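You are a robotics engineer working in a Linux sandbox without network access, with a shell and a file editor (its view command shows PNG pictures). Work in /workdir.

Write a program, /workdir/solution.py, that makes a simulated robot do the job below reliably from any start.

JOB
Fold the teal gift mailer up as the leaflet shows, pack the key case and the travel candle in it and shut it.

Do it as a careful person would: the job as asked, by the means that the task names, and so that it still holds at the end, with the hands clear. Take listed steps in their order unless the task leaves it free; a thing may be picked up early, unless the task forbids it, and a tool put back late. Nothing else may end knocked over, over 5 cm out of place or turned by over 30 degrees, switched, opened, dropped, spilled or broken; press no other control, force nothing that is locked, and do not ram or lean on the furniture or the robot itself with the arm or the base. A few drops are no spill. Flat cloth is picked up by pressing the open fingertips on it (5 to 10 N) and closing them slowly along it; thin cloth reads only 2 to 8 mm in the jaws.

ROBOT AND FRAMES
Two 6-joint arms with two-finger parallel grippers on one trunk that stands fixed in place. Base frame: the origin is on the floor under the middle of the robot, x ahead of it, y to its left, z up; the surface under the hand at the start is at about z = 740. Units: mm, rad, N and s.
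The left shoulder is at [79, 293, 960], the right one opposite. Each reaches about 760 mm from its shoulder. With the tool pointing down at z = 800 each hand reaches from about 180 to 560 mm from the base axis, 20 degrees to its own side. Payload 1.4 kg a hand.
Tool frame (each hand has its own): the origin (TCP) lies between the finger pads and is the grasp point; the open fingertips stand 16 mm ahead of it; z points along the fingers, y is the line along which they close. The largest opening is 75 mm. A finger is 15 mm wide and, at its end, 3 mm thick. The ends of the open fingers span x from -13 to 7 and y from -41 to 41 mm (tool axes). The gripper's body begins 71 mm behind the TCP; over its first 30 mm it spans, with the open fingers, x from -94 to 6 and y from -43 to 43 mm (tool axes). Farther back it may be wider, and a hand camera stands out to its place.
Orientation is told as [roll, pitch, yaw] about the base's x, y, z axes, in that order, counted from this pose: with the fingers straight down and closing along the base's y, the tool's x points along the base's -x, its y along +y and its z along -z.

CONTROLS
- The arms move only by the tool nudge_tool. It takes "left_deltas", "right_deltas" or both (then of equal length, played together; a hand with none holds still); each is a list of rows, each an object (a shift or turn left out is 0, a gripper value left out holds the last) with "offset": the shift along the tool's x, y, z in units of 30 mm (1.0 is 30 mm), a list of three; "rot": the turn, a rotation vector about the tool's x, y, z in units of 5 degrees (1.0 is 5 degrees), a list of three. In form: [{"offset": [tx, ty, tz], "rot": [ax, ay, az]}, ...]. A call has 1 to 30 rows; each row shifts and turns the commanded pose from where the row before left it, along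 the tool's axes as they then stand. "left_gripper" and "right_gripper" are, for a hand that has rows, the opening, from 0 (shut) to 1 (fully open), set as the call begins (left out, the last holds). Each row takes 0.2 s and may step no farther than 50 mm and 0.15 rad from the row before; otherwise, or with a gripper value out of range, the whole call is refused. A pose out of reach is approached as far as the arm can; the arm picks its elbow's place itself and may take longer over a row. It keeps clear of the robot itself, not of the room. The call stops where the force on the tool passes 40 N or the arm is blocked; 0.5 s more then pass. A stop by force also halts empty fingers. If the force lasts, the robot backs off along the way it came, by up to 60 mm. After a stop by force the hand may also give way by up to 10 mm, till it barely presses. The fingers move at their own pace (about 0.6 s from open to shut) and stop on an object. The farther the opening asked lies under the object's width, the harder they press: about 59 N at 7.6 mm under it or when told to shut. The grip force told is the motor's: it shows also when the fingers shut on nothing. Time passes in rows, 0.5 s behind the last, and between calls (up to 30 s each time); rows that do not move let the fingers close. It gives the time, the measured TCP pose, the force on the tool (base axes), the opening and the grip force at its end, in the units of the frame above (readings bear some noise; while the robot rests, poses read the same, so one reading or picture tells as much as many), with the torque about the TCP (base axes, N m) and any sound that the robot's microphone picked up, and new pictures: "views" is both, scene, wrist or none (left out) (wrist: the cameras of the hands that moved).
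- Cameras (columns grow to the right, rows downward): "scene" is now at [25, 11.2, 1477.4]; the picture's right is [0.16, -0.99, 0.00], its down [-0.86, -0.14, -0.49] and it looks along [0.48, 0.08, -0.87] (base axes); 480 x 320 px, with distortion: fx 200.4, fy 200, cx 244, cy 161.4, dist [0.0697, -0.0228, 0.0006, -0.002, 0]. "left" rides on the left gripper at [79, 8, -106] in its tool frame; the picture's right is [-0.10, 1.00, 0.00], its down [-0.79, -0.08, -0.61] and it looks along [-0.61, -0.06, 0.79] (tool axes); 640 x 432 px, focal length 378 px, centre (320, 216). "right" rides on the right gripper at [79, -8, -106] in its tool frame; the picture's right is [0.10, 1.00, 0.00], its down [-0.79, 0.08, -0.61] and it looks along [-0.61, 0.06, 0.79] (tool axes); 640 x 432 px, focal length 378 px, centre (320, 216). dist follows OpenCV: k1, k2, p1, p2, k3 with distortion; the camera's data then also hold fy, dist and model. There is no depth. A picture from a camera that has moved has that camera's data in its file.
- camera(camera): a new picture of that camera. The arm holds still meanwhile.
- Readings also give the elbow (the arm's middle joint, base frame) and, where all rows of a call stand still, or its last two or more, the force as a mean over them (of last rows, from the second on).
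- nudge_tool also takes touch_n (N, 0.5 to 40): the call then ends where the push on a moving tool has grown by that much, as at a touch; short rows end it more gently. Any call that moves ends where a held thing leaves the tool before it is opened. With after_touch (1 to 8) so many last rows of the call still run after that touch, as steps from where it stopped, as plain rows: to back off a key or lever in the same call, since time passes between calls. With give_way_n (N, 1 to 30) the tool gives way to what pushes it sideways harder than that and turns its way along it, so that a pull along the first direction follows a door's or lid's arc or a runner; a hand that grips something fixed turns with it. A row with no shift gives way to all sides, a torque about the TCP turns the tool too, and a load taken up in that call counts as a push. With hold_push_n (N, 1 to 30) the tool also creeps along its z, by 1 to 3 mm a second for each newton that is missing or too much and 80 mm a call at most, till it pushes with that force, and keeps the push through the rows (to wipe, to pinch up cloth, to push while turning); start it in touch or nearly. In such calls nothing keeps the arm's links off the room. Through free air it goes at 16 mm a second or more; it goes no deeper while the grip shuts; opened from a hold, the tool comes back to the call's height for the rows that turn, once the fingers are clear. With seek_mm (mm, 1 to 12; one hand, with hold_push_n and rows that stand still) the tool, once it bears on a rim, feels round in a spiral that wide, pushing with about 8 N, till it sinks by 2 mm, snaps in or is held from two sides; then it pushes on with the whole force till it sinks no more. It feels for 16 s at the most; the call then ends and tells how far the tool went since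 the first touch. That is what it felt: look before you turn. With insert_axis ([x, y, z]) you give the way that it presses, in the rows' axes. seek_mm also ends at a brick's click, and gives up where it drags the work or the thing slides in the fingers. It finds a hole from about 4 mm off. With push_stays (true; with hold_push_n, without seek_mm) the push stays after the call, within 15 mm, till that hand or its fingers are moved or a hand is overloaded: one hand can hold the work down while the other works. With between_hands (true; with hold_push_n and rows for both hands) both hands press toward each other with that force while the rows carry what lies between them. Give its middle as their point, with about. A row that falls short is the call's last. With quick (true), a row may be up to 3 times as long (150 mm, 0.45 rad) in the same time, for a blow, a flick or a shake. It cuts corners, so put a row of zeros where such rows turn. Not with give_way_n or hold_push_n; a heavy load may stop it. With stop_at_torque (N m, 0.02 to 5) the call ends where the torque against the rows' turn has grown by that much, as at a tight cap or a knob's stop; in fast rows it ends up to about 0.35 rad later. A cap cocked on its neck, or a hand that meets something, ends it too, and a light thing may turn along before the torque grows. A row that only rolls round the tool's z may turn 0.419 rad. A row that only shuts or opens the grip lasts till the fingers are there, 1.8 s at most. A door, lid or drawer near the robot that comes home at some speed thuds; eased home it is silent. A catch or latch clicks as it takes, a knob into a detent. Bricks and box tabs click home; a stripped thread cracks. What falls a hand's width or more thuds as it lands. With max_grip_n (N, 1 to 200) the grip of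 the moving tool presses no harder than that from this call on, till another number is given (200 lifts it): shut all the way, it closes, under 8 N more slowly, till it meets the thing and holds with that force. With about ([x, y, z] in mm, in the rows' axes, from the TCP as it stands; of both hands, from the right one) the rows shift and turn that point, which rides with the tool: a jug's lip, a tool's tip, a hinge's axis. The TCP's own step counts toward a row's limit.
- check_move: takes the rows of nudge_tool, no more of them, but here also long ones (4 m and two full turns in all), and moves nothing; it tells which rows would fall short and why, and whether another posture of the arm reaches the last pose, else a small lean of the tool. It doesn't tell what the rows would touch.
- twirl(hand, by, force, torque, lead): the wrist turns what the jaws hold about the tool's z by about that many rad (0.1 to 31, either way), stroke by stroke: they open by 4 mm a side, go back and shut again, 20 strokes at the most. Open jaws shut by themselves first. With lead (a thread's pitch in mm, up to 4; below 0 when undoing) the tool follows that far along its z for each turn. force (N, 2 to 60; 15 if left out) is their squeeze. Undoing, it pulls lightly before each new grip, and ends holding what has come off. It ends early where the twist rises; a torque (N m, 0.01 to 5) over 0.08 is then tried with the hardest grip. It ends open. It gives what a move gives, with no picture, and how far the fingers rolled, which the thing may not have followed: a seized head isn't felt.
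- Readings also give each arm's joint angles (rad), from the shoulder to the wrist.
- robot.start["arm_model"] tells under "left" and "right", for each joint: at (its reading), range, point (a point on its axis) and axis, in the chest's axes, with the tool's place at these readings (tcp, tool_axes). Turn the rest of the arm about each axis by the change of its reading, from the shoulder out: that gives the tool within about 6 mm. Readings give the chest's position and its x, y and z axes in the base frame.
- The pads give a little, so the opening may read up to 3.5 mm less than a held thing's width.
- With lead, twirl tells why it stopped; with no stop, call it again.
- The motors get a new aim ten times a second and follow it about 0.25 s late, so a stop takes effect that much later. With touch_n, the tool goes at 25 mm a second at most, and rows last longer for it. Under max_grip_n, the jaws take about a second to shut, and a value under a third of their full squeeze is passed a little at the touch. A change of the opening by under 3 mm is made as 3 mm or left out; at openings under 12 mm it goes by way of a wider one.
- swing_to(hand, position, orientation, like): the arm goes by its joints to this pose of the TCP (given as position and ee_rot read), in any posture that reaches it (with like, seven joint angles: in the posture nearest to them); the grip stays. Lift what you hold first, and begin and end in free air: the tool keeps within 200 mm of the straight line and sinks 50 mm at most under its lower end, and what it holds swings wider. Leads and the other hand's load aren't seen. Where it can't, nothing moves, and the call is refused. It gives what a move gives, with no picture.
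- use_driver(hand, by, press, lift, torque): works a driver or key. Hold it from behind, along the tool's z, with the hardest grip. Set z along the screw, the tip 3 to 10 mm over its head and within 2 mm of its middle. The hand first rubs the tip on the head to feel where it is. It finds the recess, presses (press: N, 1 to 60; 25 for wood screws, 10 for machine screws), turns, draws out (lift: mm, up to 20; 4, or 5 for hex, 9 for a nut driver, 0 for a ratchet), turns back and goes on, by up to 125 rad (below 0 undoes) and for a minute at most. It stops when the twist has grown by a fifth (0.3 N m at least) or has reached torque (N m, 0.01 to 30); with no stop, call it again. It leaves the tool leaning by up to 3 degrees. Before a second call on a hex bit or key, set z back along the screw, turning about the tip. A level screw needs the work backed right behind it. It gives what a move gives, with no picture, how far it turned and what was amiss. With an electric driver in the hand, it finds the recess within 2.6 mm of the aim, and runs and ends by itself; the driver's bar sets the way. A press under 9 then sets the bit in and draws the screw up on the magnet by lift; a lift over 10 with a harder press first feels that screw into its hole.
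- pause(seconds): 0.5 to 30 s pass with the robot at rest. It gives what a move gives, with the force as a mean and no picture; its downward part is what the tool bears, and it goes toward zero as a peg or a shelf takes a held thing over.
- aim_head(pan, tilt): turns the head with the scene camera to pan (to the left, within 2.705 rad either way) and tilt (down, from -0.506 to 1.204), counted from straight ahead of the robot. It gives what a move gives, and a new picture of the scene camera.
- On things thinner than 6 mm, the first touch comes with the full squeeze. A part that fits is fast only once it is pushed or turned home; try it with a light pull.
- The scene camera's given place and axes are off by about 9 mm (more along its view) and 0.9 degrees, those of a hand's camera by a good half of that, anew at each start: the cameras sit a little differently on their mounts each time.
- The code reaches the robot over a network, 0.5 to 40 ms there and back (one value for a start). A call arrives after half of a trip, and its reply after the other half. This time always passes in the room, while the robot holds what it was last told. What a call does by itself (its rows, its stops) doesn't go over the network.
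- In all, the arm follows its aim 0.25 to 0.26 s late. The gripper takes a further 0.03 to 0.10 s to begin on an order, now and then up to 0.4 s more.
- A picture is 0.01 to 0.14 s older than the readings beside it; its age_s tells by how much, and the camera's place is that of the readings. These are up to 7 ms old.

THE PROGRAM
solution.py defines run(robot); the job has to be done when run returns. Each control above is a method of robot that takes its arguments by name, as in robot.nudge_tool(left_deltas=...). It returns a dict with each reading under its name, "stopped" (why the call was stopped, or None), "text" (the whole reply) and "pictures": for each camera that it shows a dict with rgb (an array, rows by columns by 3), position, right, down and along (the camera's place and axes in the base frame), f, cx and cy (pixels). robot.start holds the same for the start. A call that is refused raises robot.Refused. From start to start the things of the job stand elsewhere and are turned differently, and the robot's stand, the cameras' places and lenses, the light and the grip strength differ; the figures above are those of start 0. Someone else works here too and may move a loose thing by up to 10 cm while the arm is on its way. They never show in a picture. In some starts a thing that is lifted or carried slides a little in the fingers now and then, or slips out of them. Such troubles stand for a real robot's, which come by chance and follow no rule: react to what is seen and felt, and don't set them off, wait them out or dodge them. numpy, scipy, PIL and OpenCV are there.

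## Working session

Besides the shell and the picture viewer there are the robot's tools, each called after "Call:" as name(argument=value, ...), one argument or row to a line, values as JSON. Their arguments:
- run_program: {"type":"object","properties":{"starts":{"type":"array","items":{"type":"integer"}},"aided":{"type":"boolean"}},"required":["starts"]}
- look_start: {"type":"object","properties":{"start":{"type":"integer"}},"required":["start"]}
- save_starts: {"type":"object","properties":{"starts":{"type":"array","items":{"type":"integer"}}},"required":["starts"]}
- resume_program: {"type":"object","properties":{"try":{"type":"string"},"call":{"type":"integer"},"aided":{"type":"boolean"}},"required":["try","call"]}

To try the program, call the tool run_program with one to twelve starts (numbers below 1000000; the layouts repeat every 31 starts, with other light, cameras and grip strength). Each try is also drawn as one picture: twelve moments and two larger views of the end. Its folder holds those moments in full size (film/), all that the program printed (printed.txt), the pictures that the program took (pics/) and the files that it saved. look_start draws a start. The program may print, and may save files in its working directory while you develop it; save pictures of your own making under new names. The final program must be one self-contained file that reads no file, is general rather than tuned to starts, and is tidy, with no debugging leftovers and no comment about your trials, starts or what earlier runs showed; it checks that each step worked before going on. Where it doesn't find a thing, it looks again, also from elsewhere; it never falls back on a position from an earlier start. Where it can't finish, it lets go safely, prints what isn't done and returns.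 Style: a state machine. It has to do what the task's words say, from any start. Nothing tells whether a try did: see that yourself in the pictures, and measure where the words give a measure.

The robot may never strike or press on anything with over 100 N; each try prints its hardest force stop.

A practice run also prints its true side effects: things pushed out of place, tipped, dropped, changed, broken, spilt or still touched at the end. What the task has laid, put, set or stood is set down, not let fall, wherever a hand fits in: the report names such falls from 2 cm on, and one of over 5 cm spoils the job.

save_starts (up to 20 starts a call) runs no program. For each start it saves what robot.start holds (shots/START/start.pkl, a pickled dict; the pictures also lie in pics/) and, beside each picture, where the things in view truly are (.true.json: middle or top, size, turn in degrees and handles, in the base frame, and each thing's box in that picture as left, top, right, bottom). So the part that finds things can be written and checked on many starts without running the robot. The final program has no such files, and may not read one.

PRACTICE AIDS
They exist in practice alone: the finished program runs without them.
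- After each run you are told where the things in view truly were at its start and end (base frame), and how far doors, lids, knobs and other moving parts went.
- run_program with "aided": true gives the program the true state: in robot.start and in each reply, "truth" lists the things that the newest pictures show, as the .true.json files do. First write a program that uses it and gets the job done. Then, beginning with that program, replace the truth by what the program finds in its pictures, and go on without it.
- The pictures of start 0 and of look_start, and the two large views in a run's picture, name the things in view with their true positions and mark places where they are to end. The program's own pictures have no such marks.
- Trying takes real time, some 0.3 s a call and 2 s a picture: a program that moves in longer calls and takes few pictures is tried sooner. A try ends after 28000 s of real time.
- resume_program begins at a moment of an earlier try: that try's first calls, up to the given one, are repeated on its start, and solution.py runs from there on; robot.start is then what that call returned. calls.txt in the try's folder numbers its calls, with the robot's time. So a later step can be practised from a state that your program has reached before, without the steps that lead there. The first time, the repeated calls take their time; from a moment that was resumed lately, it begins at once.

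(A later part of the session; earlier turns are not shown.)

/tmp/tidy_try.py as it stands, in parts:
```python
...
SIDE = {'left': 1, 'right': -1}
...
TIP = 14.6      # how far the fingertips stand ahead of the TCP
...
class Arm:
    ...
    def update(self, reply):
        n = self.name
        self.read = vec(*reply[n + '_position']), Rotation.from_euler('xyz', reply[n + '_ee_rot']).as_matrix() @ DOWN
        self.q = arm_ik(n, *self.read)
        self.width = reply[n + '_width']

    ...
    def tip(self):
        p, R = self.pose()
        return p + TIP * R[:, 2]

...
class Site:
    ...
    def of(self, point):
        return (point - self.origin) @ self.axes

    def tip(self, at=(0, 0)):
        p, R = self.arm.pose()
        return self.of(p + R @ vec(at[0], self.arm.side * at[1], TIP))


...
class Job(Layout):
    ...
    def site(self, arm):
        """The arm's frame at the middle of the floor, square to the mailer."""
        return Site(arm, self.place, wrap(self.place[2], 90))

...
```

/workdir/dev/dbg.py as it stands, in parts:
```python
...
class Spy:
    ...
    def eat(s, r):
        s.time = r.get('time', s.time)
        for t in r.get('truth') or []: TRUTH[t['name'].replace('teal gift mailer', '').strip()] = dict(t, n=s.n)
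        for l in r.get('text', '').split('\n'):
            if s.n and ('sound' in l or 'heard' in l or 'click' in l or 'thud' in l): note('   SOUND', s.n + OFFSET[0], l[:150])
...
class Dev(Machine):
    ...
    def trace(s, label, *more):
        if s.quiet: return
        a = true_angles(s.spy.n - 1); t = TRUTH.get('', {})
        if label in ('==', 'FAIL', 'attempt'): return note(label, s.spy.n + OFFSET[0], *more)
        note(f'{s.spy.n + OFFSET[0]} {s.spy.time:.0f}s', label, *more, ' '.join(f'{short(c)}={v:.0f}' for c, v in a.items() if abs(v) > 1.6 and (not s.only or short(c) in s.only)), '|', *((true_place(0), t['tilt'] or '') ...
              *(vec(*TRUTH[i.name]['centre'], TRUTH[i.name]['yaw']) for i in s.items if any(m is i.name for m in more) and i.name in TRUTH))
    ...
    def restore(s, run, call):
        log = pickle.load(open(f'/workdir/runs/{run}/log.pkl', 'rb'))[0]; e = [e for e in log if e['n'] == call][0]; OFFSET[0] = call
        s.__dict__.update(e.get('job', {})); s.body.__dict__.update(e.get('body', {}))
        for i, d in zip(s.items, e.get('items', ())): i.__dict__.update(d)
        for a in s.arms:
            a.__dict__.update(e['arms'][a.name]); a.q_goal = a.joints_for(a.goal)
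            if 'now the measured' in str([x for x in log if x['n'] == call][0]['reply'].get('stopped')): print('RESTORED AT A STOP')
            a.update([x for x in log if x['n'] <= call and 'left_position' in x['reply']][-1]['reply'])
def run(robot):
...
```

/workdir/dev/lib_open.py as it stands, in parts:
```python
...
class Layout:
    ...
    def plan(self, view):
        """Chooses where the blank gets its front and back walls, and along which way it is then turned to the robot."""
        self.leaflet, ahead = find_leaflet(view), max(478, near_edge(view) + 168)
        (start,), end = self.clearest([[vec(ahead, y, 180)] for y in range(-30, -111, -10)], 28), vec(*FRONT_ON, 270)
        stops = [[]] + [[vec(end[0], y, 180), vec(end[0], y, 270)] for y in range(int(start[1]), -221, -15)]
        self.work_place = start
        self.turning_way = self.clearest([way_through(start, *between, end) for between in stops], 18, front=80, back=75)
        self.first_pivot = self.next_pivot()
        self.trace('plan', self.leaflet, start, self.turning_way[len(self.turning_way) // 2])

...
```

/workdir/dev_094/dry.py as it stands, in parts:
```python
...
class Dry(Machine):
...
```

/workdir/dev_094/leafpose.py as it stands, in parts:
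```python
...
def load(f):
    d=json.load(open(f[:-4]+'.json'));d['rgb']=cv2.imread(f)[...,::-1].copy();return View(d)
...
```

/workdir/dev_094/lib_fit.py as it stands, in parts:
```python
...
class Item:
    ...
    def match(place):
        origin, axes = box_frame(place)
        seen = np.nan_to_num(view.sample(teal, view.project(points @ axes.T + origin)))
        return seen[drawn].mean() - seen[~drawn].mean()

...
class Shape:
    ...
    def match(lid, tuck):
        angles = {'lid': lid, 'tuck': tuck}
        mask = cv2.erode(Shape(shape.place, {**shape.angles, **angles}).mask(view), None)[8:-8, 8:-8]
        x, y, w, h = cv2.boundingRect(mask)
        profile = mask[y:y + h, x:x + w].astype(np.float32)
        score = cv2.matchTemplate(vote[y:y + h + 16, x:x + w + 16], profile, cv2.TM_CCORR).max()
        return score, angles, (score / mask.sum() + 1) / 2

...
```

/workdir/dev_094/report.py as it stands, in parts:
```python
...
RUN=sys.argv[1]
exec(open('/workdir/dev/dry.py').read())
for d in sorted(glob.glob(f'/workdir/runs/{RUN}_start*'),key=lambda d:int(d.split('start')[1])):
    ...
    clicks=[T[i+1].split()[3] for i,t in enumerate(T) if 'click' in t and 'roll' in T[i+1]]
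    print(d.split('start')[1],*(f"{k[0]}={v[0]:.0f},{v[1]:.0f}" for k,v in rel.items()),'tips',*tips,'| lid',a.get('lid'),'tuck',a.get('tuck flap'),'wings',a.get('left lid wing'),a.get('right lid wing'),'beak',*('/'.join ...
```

View /workdir/runs/097_start51/film.png

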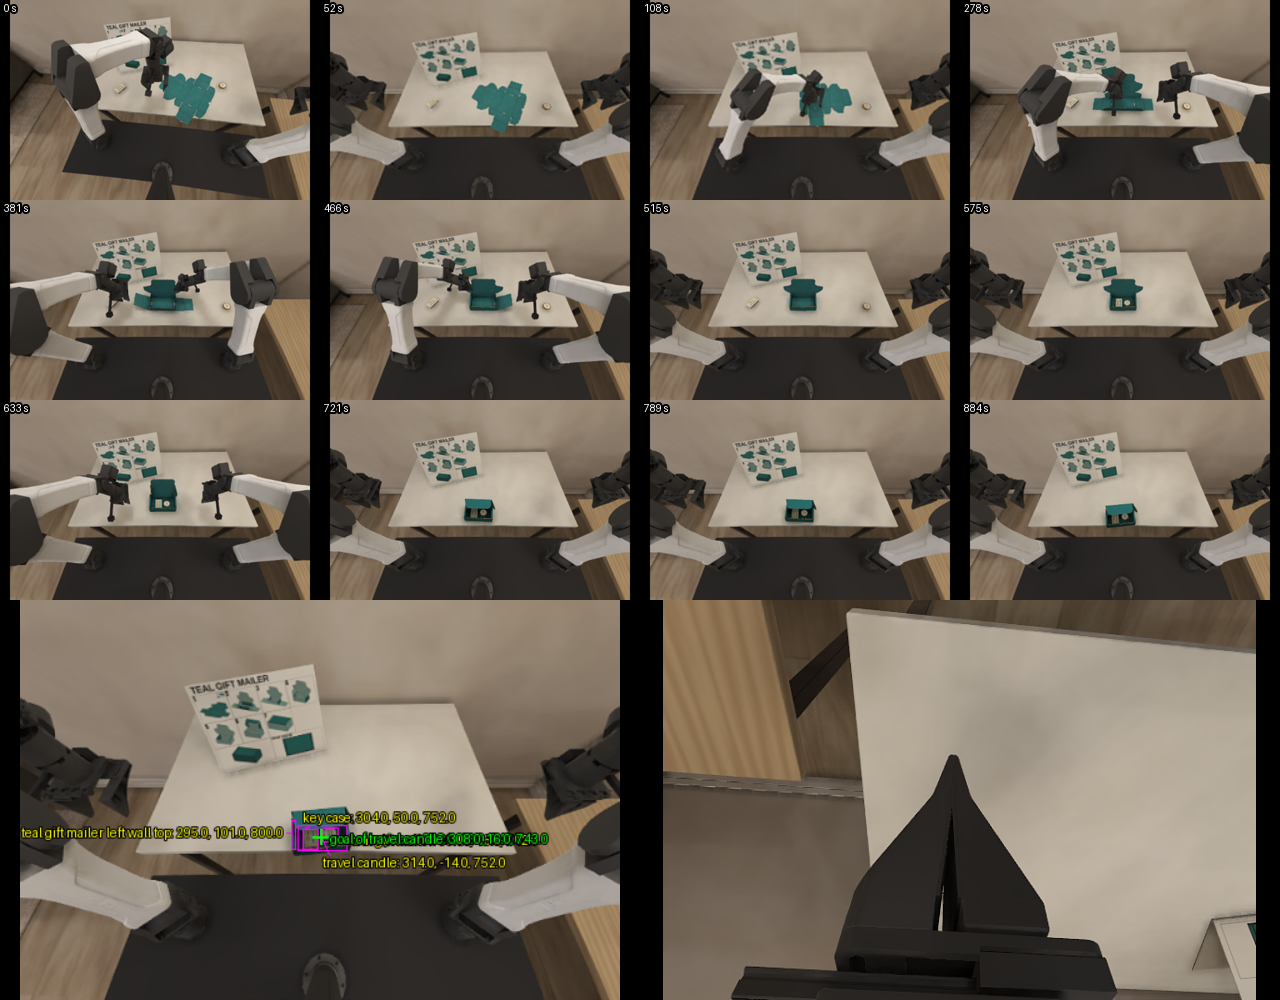

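```bash
cd /workdir; sed -n '/== .* left_wing/,/== .* tuck_flap/p' runs/097_start51/trace.txt | sed -E 's/ (fr|ba|oL|tL|iL|feL|beL|oR|tR|iR|feR|beR)=-?[0-9]+//g' | cut -c1-190; for d in runs/09[467]_*; do echo -n "$d: "; sed -n '/== .* left_wing/,/== .* tuck_flap/p' $d/trace.txt | grep " fit " | awk -F']' '{print $2}' | awk '{ if ($2 ~ /^[0-9]+$/) {s=""; for(i=3;i<=NF;i++) if ($i ~ /^w[LR]=/) s=s" "$i; printf "[%s %s |%s] ", $1,$2,s}}'; echo; done; grep -n "def lid_from_side" -A32 dev/lib_fit.py
```

```text
== 301 left_wing
304 582s wall held [-16.4  87.8  45. ] 9.00 | [410.6  -1.5 -90.3] 
305 582s fit [422.    0.2 -90.8] 0.92 | [410.6  -1.5 -90.3] 
313 599s free wL=97 | [409.7  -2.  -90.1] 
318 604s fit [420.7  -1.8 -90.1] 0.97 95 wL=97 | [409.7  -2.  -90.1] 
== 318 right_wing
321 610s wall held [-17.7  84.6  47.1] 9.00 wL=97 | [408.4  -4.3 -90.4] 
322 610s fit [419.5  -5.3 -89.1] 0.93 | [408.4  -4.3 -90.4] 
330 627s free wR=76 | [410.5  -2.  -88.7] 2
335 633s fit [420.2   1.1 -89.4] 0.97 73 wR=76 | [409.3   0.5 -89.2] 
== 335 tuck_flap
runs/094_start31: [0.96 95 | wL=97] [0.94 91 | wL=97 wR=94] 
runs/094_start33: [0.96 95 | wL=97] [0.93 94 | wL=97 wR=97] 
runs/094_start34: [0.96 90 | wL=93] [0.92 90 | wL=93 wR=93] 
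runs/094_start37: [0.96 94 | wL=96] [0.93 93 | wL=96 wR=97] 
runs/094_start38: [0.96 95 | wL=97] [0.94 94 | wL=97 wR=97] 
runs/094_start43: [0.95 94 | wL=96] [0.94 93 | wL=96 wR=97] 
runs/094_start44: [0.94 91 | wL=93] [0.95 95 | wL=93] 
runs/094_start45: [0.95 93 | wL=95] [0.95 93 | wL=95 wR=96] 
runs/094_start66: [0.92 91 | wL=93] [0.91 92 | wL=93 wR=95] 
runs/094_start70: [0.93 94 | wL=96] [0.89 113 | wL=95 wR=97] 
runs/094_start71: [0.94 94 | wL=97] [0.94 94 | wL=97 wR=97] 
runs/094_start78: [0.93 93 | wL=94] [0.91 94 | wL=94 wR=97] 
runs/096_start32: [0.93 93 | wL=96] [0.94 93 | wL=96 wR=97] 
runs/096_start33: [0.93 93 | wL=95] [0.92 95 | wL=95 wR=97] 
runs/096_start35: [0.92 92 | wL=95] [0.90 94 | wL=95 wR=96] 
runs/096_start37: [0.94 93 | wL=96] [0.94 90 | wL=96 wR=94] 
runs/096_start38: [0.96 95 | wL=96] [0.95 94 | wL=96 wR=97] 
runs/096_start39: [0.93 95 | wL=96] [0.93 94 | wL=95 wR=96] 
runs/096_start41: [0.91 95 | wL=97] [0.93 92 | wL=96 wR=95] 
runs/096_start50: [0.96 90 | wL=92] [0.89 91 | wL=92 wR=93] 
runs/096_start66: [0.87 118 | wL=94] [0.89 92 | wL=94 wR=96] 
runs/096_start70: [0.92 92 | wL=93] [0.92 94 | wL=93 wR=96] 
runs/096_start71: 
runs/096_start78: [0.96 90 | wL=93] [0.95 92 | wL=93 wR=95] 
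runs/097_start36: [0.92 93 | wL=95] [0.92 92 | wL=95 wR=94] 
runs/097_start37: [0.95 95 | wL=96] [0.94 89 | wL=96 wR=93] 
runs/097_start46: [0.94 90 | wL=93] [0.95 102 | wL=93 wR=97] 
runs/097_start50: [0.94 92 | wL=94] [0.93 91 | wL=94 wR=95] 
runs/097_start51: [0.97 95 | wL=97] [0.97 73 | wR=76] 
runs/097_start52: [0.93 93 | wL=95] [0.93 93 | wL=95 wR=95] 
runs/097_start59: [0.97 94 | wL=96] [0.95 90 | wL=96 wR=93] 
runs/097_start60: [0.96 93 | wL=95] [0.94 93 | wL=95 wR=96] 
runs/097_start61: [0.96 93 | wL=95] [0.91 107 | wL=95 wR=96] 
runs/097_start66: [0.94 89 | wL=92] [0.93 93 | wL=92 wR=97] 
runs/097_start71: [0.95 95 | wL=96] [0.93 90 | wL=96 wR=93] 
runs/097_start78: [0.96 95 | wL=97] [0.94 94 | wL=97 wR=96] 
214:def lid_from_side(view, shape):
215-    """The angles of lid and tuck flap that fit the mailer's profile best, and the share of that profile which is teal."""
216-    def match(lid, tuck):
217-        angles = {'lid': lid, 'tuck': tuck}
218-        mask = cv2.erode(Shape(shape.place, {**shape.angles, **angles}).mask(view), None)[8:-8, 8:-8]
219-        x, y, w, h = cv2.boundingRect(mask)
220-        profile = mask[y:y + h, x:x + w].astype(np.float32)
221-        score = cv2.matchTemplate(vote[y:y + h + 16, x:x + w + 16], profile, cv2.TM_CCORR).max()
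222-        return score, angles, (score / mask.sum() + 1) / 2
223-
224-    vote = np.where(view.hue > 0.3, 1, -1).astype(np.float32)
225-    standing = [(lid, tuck) for lid in range(-12, 63, 3) for tuck in range(0, 81, 8)]
226-    tucked_in = [(lid, 179 - lid) for lid in range(66, 91, 2)]
227-    return max((match(*option) for option in standing + tucked_in), key=lambda result: result[0])[1:]
```

```bash
cd /workdir; cat > /tmp/w11.py <<'E'
exec(open('/workdir/dev/dry.py').read())
run,a,b=sys.argv[1],int(sys.argv[2]),int(sys.argv[3])
L,P=pickle.load(open(f'/workdir/runs/{run}/log.pkl','rb'));J=Dry((0,0,0))
for e in L:
    if a<=e['n']<=b and 'left_position' in e['reply']:
        r=e['reply'];t={x['name'].replace('teal gift mailer','').strip():x for x in r.get('truth') or []}
        J.place=e['job']['place'];txt=f"{e['n']} {e['name']} {r['time']:.0f}s "
        for h in SIDE:
            A=getattr(J,h);A.err=e['arms'][h]['err'];A.way=e['arms'][h]['way'];A.update(r);g=e['arms'][h]['goal'];s=J.site(A)
            txt+=f"| {h[0]} tip {s.tip()} goal {s.of(g[0]+TIP*g[1][:,2])} F {np.round(r[h+'_contact_force'])} "
        print(txt,{k:round(v['now']) for k,v in t.items() if k in ('lid','left lid wing','right lid wing','back wall','tuck flap')},t.get('',{}).get('tilt'),t.get('',{}).get('centre'))
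E
python3 /tmp/w11.py 097_start51 305 331 | cut -c1-330; echo; grep -n "right_wing" runs/097_start59/trace.txt
```

```text
306 nudge_tool 586s | l tip [ 76.1  97.9 104.8] goal [75.3 97.5 97.4] F [2. 1. 1.] | r tip [-16.6  87.8  45.9] goal [-15.8  85.4  50. ] F [4. 2. 9.]  {'left lid wing': -1, 'right lid wing': 0, 'lid': 0, 'back wall': 90, 'tuck flap': 1} 0 [411.0, -2.0, 742.0]
307 nudge_tool 588s | l tip [ 49.8 109.6 100.9] goal [ 51.7 107.   97.9] F [ 5.  3. -0.] | r tip [-16.6  87.8  45.9] goal [-15.8  85.4  50. ] F [ 4.  1. 10.]  {'left lid wing': 16, 'right lid wing': 0, 'back wall': 91, 'lid': 6, 'tuck flap': 1} 0 [411.0, -2.0, 742.0]
308 nudge_tool 590s | l tip [20.9 92.5 98.1] goal [ 28.7 102.3  97.3] F [ 2.  2. -4.] | r tip [-17.   88.3  45.4] goal [-15.8  85.4  50. ] F [3. 2. 9.]  {'left lid wing': 70, 'right lid wing': 0, 'lid': 4, 'back wall': 91, 'tuck flap': 1} 0 [410.0, -2.0, 742.0]
309 nudge_tool 591s | l tip [ 14.5  75.7 110.1] goal [ 16.1  79.3 105.7] F [-2.  6. -1.] | r tip [-17.   88.1  45.5] goal [-15.8  85.4  50. ] F [ 3. -2. 10.]  {'left lid wing': 90, 'right lid wing': 0, 'lid': 0, 'back wall': 91, 'tuck flap': 1} 1 [410.0, -2.0, 743.0]
310 nudge_tool 592s | l tip [ 27.4  56.  111. ] goal [ 27.9  56.1 108.8] F [-4.  2.  3.] | r tip [-17.2  88.5  45.2] goal [-15.8  85.4  50. ] F [ 2.  0. 10.]  {'left lid wing': 129, 'lid': -3, 'right lid wing': 0, 'tuck flap': 1, 'back wall': 89} 1 [410.0, -2.0, 743.0]
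311 nudge_tool 594s | l tip [ 51.7  41.6 109. ] goal [ 50.3  42.  106.9] F [-5.  2.  3.] | r tip [-17.3  88.4  45.2] goal [-15.8  85.4  50. ] F [ 0. -1. 11.]  {'left lid wing': 172, 'lid': -7, 'tuck flap': 1, 'back wall': 88, 'right lid wing': 0} 0 [410.0, -2.0, 742.0]
312 pause 597s | l tip [ 51.9  41.5 109.2] goal [ 50.3  42.  106.9] F [-5.  2.  2.] | r tip [-17.3  88.2  45.2] goal [-15.8  85.4  50. ] F [ 1. -0. 10.]  {'left lid wing': 172, 'lid': -7, 'tuck flap': 1, 'back wall': 88, 'right lid wing': 0} 0 [410.0, -2.0, 742.0]
313 nudge_tool 599s | l tip [ -9.3 130.6 128.8] goal [-10.5 132.7 121.2] F [ 2. -3. -2.] | r tip [-17.4  88.1  45.2] goal [-15.8  85.4  50. ] F [ 2. -1. 11.]  {'left lid wing': 97, 'right lid wing': 0, 'back wall': 89, 'lid': -1, 'tuck flap': 1} 0 [410.0, -2.0, 742.0]
314 nudge_tool 600s | l tip [ -9.3 130.8 128.7] goal [-10.5 132.7 121.2] F [ 2. -2. -1.] | r tip [-15.6  84.8  47.9] goal [-15.8  85.4  50. ] F [ 1. -1. -3.]  {'left lid wing': 97, 'right lid wing': 0, 'back wall': 89, 'lid': -1, 'tuck flap': 1} 0 [410.0, -2.0, 742.0]
315 nudge_tool 601s | l tip [ -9.4 130.8 128.7] goal [-10.5 132.7 121.2] F [ 2. -2. -1.] | r tip [-15.   84.7  49.1] goal [-15.8  85.4  50. ] F [ 0.  0. -2.]  {'left lid wing': 97, 'right lid wing': 0, 'back wall': 89, 'lid': -1, 'tuck flap': 1} 0 [410.0, -2.0, 741.0]
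316 nudge_tool 602s | l tip [ -9.4 130.9 128.6] goal [-10.5 132.7 121.2] F [ 2. -2. -2.] | r tip [-41.4  80.1  96.2] goal [-45.8  85.4  90. ] F [ 4.  3. -3.]  {'left lid wing': 97, 'right lid wing': 0, 'lid': -1, 'back wall': 89, 'tuck flap': 1} 0 [410.0, -2.0, 741.0]
317 nudge_tool 604s | l tip [-52.2 217.3 131.2] goal [-50. 220. 130.] F [-2. -1. -2.] | r tip [-50.2 222.3 131. ] goal [-50. 220. 130.] F [-4. -1. -2.]  {'right lid wing': 0, 'left lid wing': 97, 'lid': -1, 'tuck flap': 1, 'back wall': 89} 0 [410.0, -2.0, 741.0]
319 nudge_tool 607s | l tip [-15.8  85.3  49.7] goal [-15.  85.  49.] F [-4.  2.  3.] | r tip [-51.4 219.9 131.1] goal [-51.5 217.4 130. ] F [-4. -0. -1.]  {'left lid wing': 97, 'back wall': 89, 'lid': -1, 'right lid wing': 0, 'tuck flap': 1} 0 [410.0, -2.0, 741.0]
320 nudge_tool 609s | l tip [-13.9  83.3  50.8] goal [-15.  85.  49.] F [-1.  1.  2.] | r tip [-51.3 219.8 131.2] goal [-51.5 217.4 130. ] F [-3. -0. -2.]  {'left lid wing': 97, 'back wall': 89, 'lid': -1, 'right lid wing': 0, 'tuck flap': 1} 0 [410.0, -5.0, 742.0]
321 nudge_tool 610s | l tip [-17.7  84.6  47.1] goal [-15.  85.  50.] F [ 2. -4.  9.] | r tip [-50.8 221.6 131.3] goal [-51.  219.1 130. ] F [-3. -1. -1.]  {'left lid wing': 97, 'back wall': 89, 'lid': -1, 'right lid wing': 0, 'tuck flap': 1} 0 [408.0, -4.0, 742.0]
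323 nudge_tool 614s | l tip [-16.1  89.8  47.6] goal [-13.1  90.5  50. ] F [ 3. -3.  7.] | r tip [ 79.9  95.6 106.5] goal [75.3 97.5 97.4] F [ 6. -1. -0.]  {'right lid wing': 0, 'lid': -1, 'back wall': 89, 'tuck flap': 1} 0 [408.0, -4.0, 742.0]
324 nudge_tool 616s | l tip [-16.2  89.8  47.6] goal [-13.1  90.5  50. ] F [ 3. -2.  8.] | r tip [ 49.7 108.   98.2] goal [ 51.7 107.   97.9] F [ 5. -2. -2.]  {'right lid wing': 14, 'back wall': 91, 'lid': 6, 'tuck flap': 1} 0 [408.0, -4.0, 742.0]
325 nudge_tool 618s | l tip [-15.8  90.9  47.9] goal [-13.1  90.5  50. ] F [ 2. -3.  7.] | r tip [22.9 91.6 96.1] goal [ 28.7 102.3  97.3] F [ 2. -1. -1.]  {'right lid wing': 67, 'lid': 4, 'back wall': 91, 'tuck flap': 1} 1 [408.0, -4.0, 743.0]
326 nudge_tool 619s | l tip [-16.1  91.7  47.8] goal [-13.1  90.5  50. ] F [ 2. -2.  8.] | r tip [ 18.7  78.3 108.1] goal [ 16.1  79.3 105.7] F [ 0. -3.  0.]  {'right lid wing': 78, 'lid': 1, 'back wall': 91, 'tuck flap': 1} 2 [407.0, -4.0, 745.0]
327 nudge_tool 621s | l tip [-16.1  91.9  47.7] goal [-13.1  90.5  50. ] F [ 2. -2. 10.] | r tip [ 28.9  59.9 108.1] goal [ 27.9  56.1 108.8] F [-6. -4.  2.]  {'right lid wing': 118, 'lid': -3, 'back wall': 89, 'tuck flap': 1} 2 [408.0, -4.0, 745.0]
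328 nudge_tool 622s | l tip [-16.   92.6  47.5] goal [-13.1  90.5  50. ] F [ 2. -2.  9.] | r tip [48.1 55.5 95.9] goal [ 50.3  42.  106.9] F [-5. -4.  1.]  {'right lid wing': 136, 'lid': -6, 'back wall': 87, 'tuck flap': 1} 3 [411.0, -2.0, 746.0]
329 pause 625s | l tip [-16.1  92.7  47.5] goal [-13.1  90.5  50. ] F [ 1. -2.  8.] | r tip [48.3 55.3 96.1] goal [ 50.3  42.  106.9] F [-5. -4.  2.]  {'right lid wing': 136, 'lid': -6, 'back wall': 87, 'tuck flap': 1} 3 [411.0, -2.0, 746.0]
330 nudge_tool 627s | l tip [-16.2  92.2  47.6] goal [-13.1  90.5  50. ] F [ 3. -2.  9.] | r tip [ -5.2 131.9 130.5] goal [-10.5 132.7 121.2] F [ 4.  4. -1.]  {'right lid wing': 76, 'back wall': 89, 'lid': -1, 'tuck flap': 1} 2 [411.0, -2.0, 744.0]
331 nudge_tool 628s | l tip [-13.1  92.   51.2] goal [-13.1  90.5  50. ] F [ 2. -2. -5.] | r tip [ -5.5 132.5 129.8] goal [-10.5 132.7 121.2] F [ 2.  2. -2.]  {'right lid wing': 76, 'back wall': 89, 'lid': -1, 'tuck flap': 1} 0 [409.0, 0.0, 742.0]

158:== 321 right_wing
```

```bash
cd /workdir; python3 - <<'E'
import glob,re,numpy as np
for f in sorted(glob.glob('runs/09[3467]_*/trace.txt')):
    o=[]
    for l in open(f):
        m=re.match(r'\d+ \d+s beak ([\d.]+) \[([^\]]*)\] \[([^\]]*)\] ([\d.]+)',l)
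        if m:
            t=np.array(m[2].split(),float);a=np.array(m[3].split(),float);o.append('%.0f'%np.hypot(t[0]-a[0],t[2]-a[1]))
        m=re.match(r'\d+ \d+s pressed \[([^\]]*)\]',l)
        if m:o.append('| '+m[1])
    print(f[5:16],' '.join(o))
E
grep -n "def coarse_fit" -B2 -A48 dev/lib_fit.py
```

```text
093_start34 5 5 6 7 5 2 5 |  51.1  -4.7 114.7
093_start41 8 5 3 4 6 7 3 | -27.   14.2  57.4
093_start42 8 3 2 2 8 10 7 | -26.1  13.1  57. 
093_start48 9 2 1 2 8 8 6 | -20.   14.4  57.1
093_start63 11 8 7 6 9 9 4 | -26.5  13.2  57.6
093_start66 10 6 6 7 7 7 6 18 16 16 14 13 7 5 1 1 1 2 4 7 9 |  4.4 -0.7 90.7 21 20 18 16 10 7 7 | -24.2  13.   57.7
093_start70 
093_start71 
093_start78 9 5 3 0 5 6 3 | -26.7  12.8  57.8
093_start81 10 8 7 5 10 9 4 | -19.9  15.9  57.9
093_start85 10 7 6 6 11 12 6 | -26.3  11.   55.8
093_start98 10 7 6 6 10 11 4 | -22.4  11.9  58.3
094_start31 12 10 5 5 11 12 5 | -22.2  11.8  56.8
094_start33 9 5 4 3 5 6 5 | -23.3  11.9  57.9
094_start34 9 7 6 5 7 8 3 | -25.9  14.6  57. 
094_start37 9 4 3 3 7 7 6 | -21.5  12.6  58.4
094_start38 17 17 16 15 15 15 2 | -29.2  13.1  56.3
094_start43 8 7 8 6 3 4 4 | -28.   12.6  57.5
094_start44 12 10 9 9 10 9 3 | -23.4  12.5  57.7
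094_start45 11 7 4 2 5 6 6 | -26.3  14.8  56.6
094_start66 8 4 5 7 7 7 5 7 16 14 14 13 11 5 6 | -26.3  14.8  56.9
094_start70 9 6 3 2 8 9 4 | -23.3  13.3  58.2
094_start71 13 9 6 6 10 10 3 | -21.2   9.6  58. 
094_start78 10 4 3 1 4 6 4 | -24.6  14.1  57.8
096_start32 13 11 8 8 12 13 4 | -25.8  14.5  57.4
096_start33 16 10 8 6 8 8 3 | -23.5  14.4  57.6
096_start35 10 6 12 13 12 10 6 | 12.4  1.7 85.2 17 16 16 15 13 7 3 | -25.8  13.2  57.9
096_start37 9 5 2 2 6 6 3 | -21.   11.6  58.4
096_start38 13 9 5 5 9 10 5 | -26.8  12.1  56.7
096_start39 13 16 13 9 14 14 6 | -23.8  13.6  57.9
096_start41 13 10 8 8 13 13 5 | -28.6  13.3  57.1
096_start50 12 12 7 4 4 5 2 | -25.7  15.8  57.9
096_start66 11 8 8 9 8 5 2 | -26.5  11.5  58.5
096_start70 9 2 0 0 3 5 4 | -24.1  13.7  58.3
096_start71 
096_start78 9 3 1 1 5 7 4 | -24.7  14.6  57.5
097_start36 13 3 1 2 7 7 6 | -23.6  12.8  57.8
097_start37 6 2 1 0 3 4 4 | -22.3  13.8  58.3
097_start46 12 5 4 2 7 8 6 | -24.2  12.1  57.4
097_start50 13 5 4 3 8 10 5 | -24.8  11.9  58. 
097_start51 6 2 5 18 28 40 51 |  31.1  -5.1 112.7 11 9 6 7 8 4 8 16 26 37
097_start52 10 6 5 4 6 6 1 | -24.2  13.3  58.5
097_start59 11 5 4 3 6 7 3 | -19.4  12.5  57.7
097_start60 8 6 7 5 7 7 4 | -25.   11.9  58.5
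097_start61 12 5 5 3 6 8 3 | -25.5  14.6  57.1
097_start66 14 10 7 5 7 7 2 | -27.2  13.9  57.2
097_start71 11 9 8 7 8 8 4 | -16.5  11.1  58.6
097_start78 12 11 9 8 11 10 3 | -23.   12.7  57.6
165-
166-
167:def coarse_fit(view, shape, loose, leaflet):
168-    """Shifts the mailer and tries all angles for the loose creases, till it covers the teal that is not the leaflet's."""
169-    teal = (view.hue > 0.3) & ~leaflet_drawings(view, leaflet)
170-    vote = teal.astype(np.float32) - ((view.hue < 0.22) & (view.grey > 0.4))
171-    vote = cv2.resize(vote, None, fx=2, fy=2)
172-    steps = np.eye(3 + len(CREASES))
173-
174-    def best(changes):
175-        return shape.changed(max(changes, key=lambda by: vote[shape.changed(by).mask(view, 2) > 0].sum()
176-                                 - 0.4 * np.abs(by[3:]).sum()))
177-
178-    for size in (36, 24, 24, 12, 12, 6, 6, 3, 3):
179-        shape = best([0 * steps[0]] + [s * size * step for s in (1, -1) for step in steps[:3] * vec(1, 1, 0.4)[:, None]])
180-        if size in (12, 3):
181-            for name in loose:
182-                now = shape.angles[name]
183-                shape = best([(angle - now) * steps[3 + CREASES.index(name)] for angle in np.r_[now, 0:121:6]])
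184-    return shape
185-
186-
187-def fine_fit(view, shape, loose):
188-    """Fits the mailer's outline to the edges between teal and table. Gives the shape and the share of its outline found."""
189-    spread = np.r_[6, 6, 3, [10 if name in loose else 2.5 if shape.angles[name] > 10 else 0.7 for name in CREASES]]
190-    x = np.zeros(len(spread))
191-    for radius in (4, 3, 2, 2):
192-        now = shape.changed(x)
193-        mask, found, count = now.mask(view, 2).astype(np.float32), [], 0
194-        for name, (R, t, side) in now.faces(view.pos).items():
195-            uv, normals = image_normals(view, RIMS[name][0] @ R.T + t, side * RIMS[name][1] @ R.T, view.pos, view.axes)
196-            covered = [view.sample(mask, (uv + d * normals) * 2 + 0.5) for d in (-2, -1, 1.2, 2.5)]
197-            at, rise = find_steps(view, view.red, uv, normals, radius)
198-            rim = (covered[0] + covered[1] > 1.8) & (covered[2] + covered[3] < 0.2) \
199-                & (view.sample(view.grey, uv + 3 * normals) > 0.35)
200-            good = rim & (rise > 0.12) & (view.sample(view.hue, at - 2 * normals) > 0.25)
201-            found.append((name, RIMS[name][0][good], normals[good], at[good]))
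202-            count += rim.sum()
203-
204-        def residual(d):
205-            faces = shape.changed(x + d).faces(view.pos)
206-            return np.concatenate([((view.project(p @ faces[name][0].T + faces[name][1]) - at) * n).sum(1)
207-                                   for name, p, n, at in found])
208-
209-        step, _, r = robust_step(residual, len(x), radius / 4, spread, x)
210-        x = x + step
211-    return shape.changed(x), (np.abs(r) < 0.7).sum() / max(count, 60)
212-
213-
214-def lid_from_side(view, shape):
215-    """The angles of lid and tuck flap that fit the mailer's profile best, and the share of that profile which is teal."""
```

```bash
cd /workdir && ls dev && wc -l dev/lib_*.py && md5sum solution.py solution_084.py
```

```text
dbg.py
dry.py
ends.py
errs.pkl
extra.py
lay.py
leaf.pkl
leaf.py
leaf2.pkl
leafpose.py
lib_arm.py
lib_fit.py
lib_geom.py
lib_job.py
lib_open.py
lib_run.py
lib_see.py
mk.sh
old
report.py
show.py
sweep.py
tidy.py
x.py
y.py
zoom.py
   329 dev/lib_arm.py
   227 dev/lib_fit.py
   189 dev/lib_geom.py
   510 dev/lib_job.py
   363 dev/lib_open.py
   228 dev/lib_run.py
   169 dev/lib_see.py
  2015 total
ba11e38e5ea83dc4ddea87934e9c89d3  solution.py
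68f45917a3309da475e3e140fb96cb7b  solution_084.py
```

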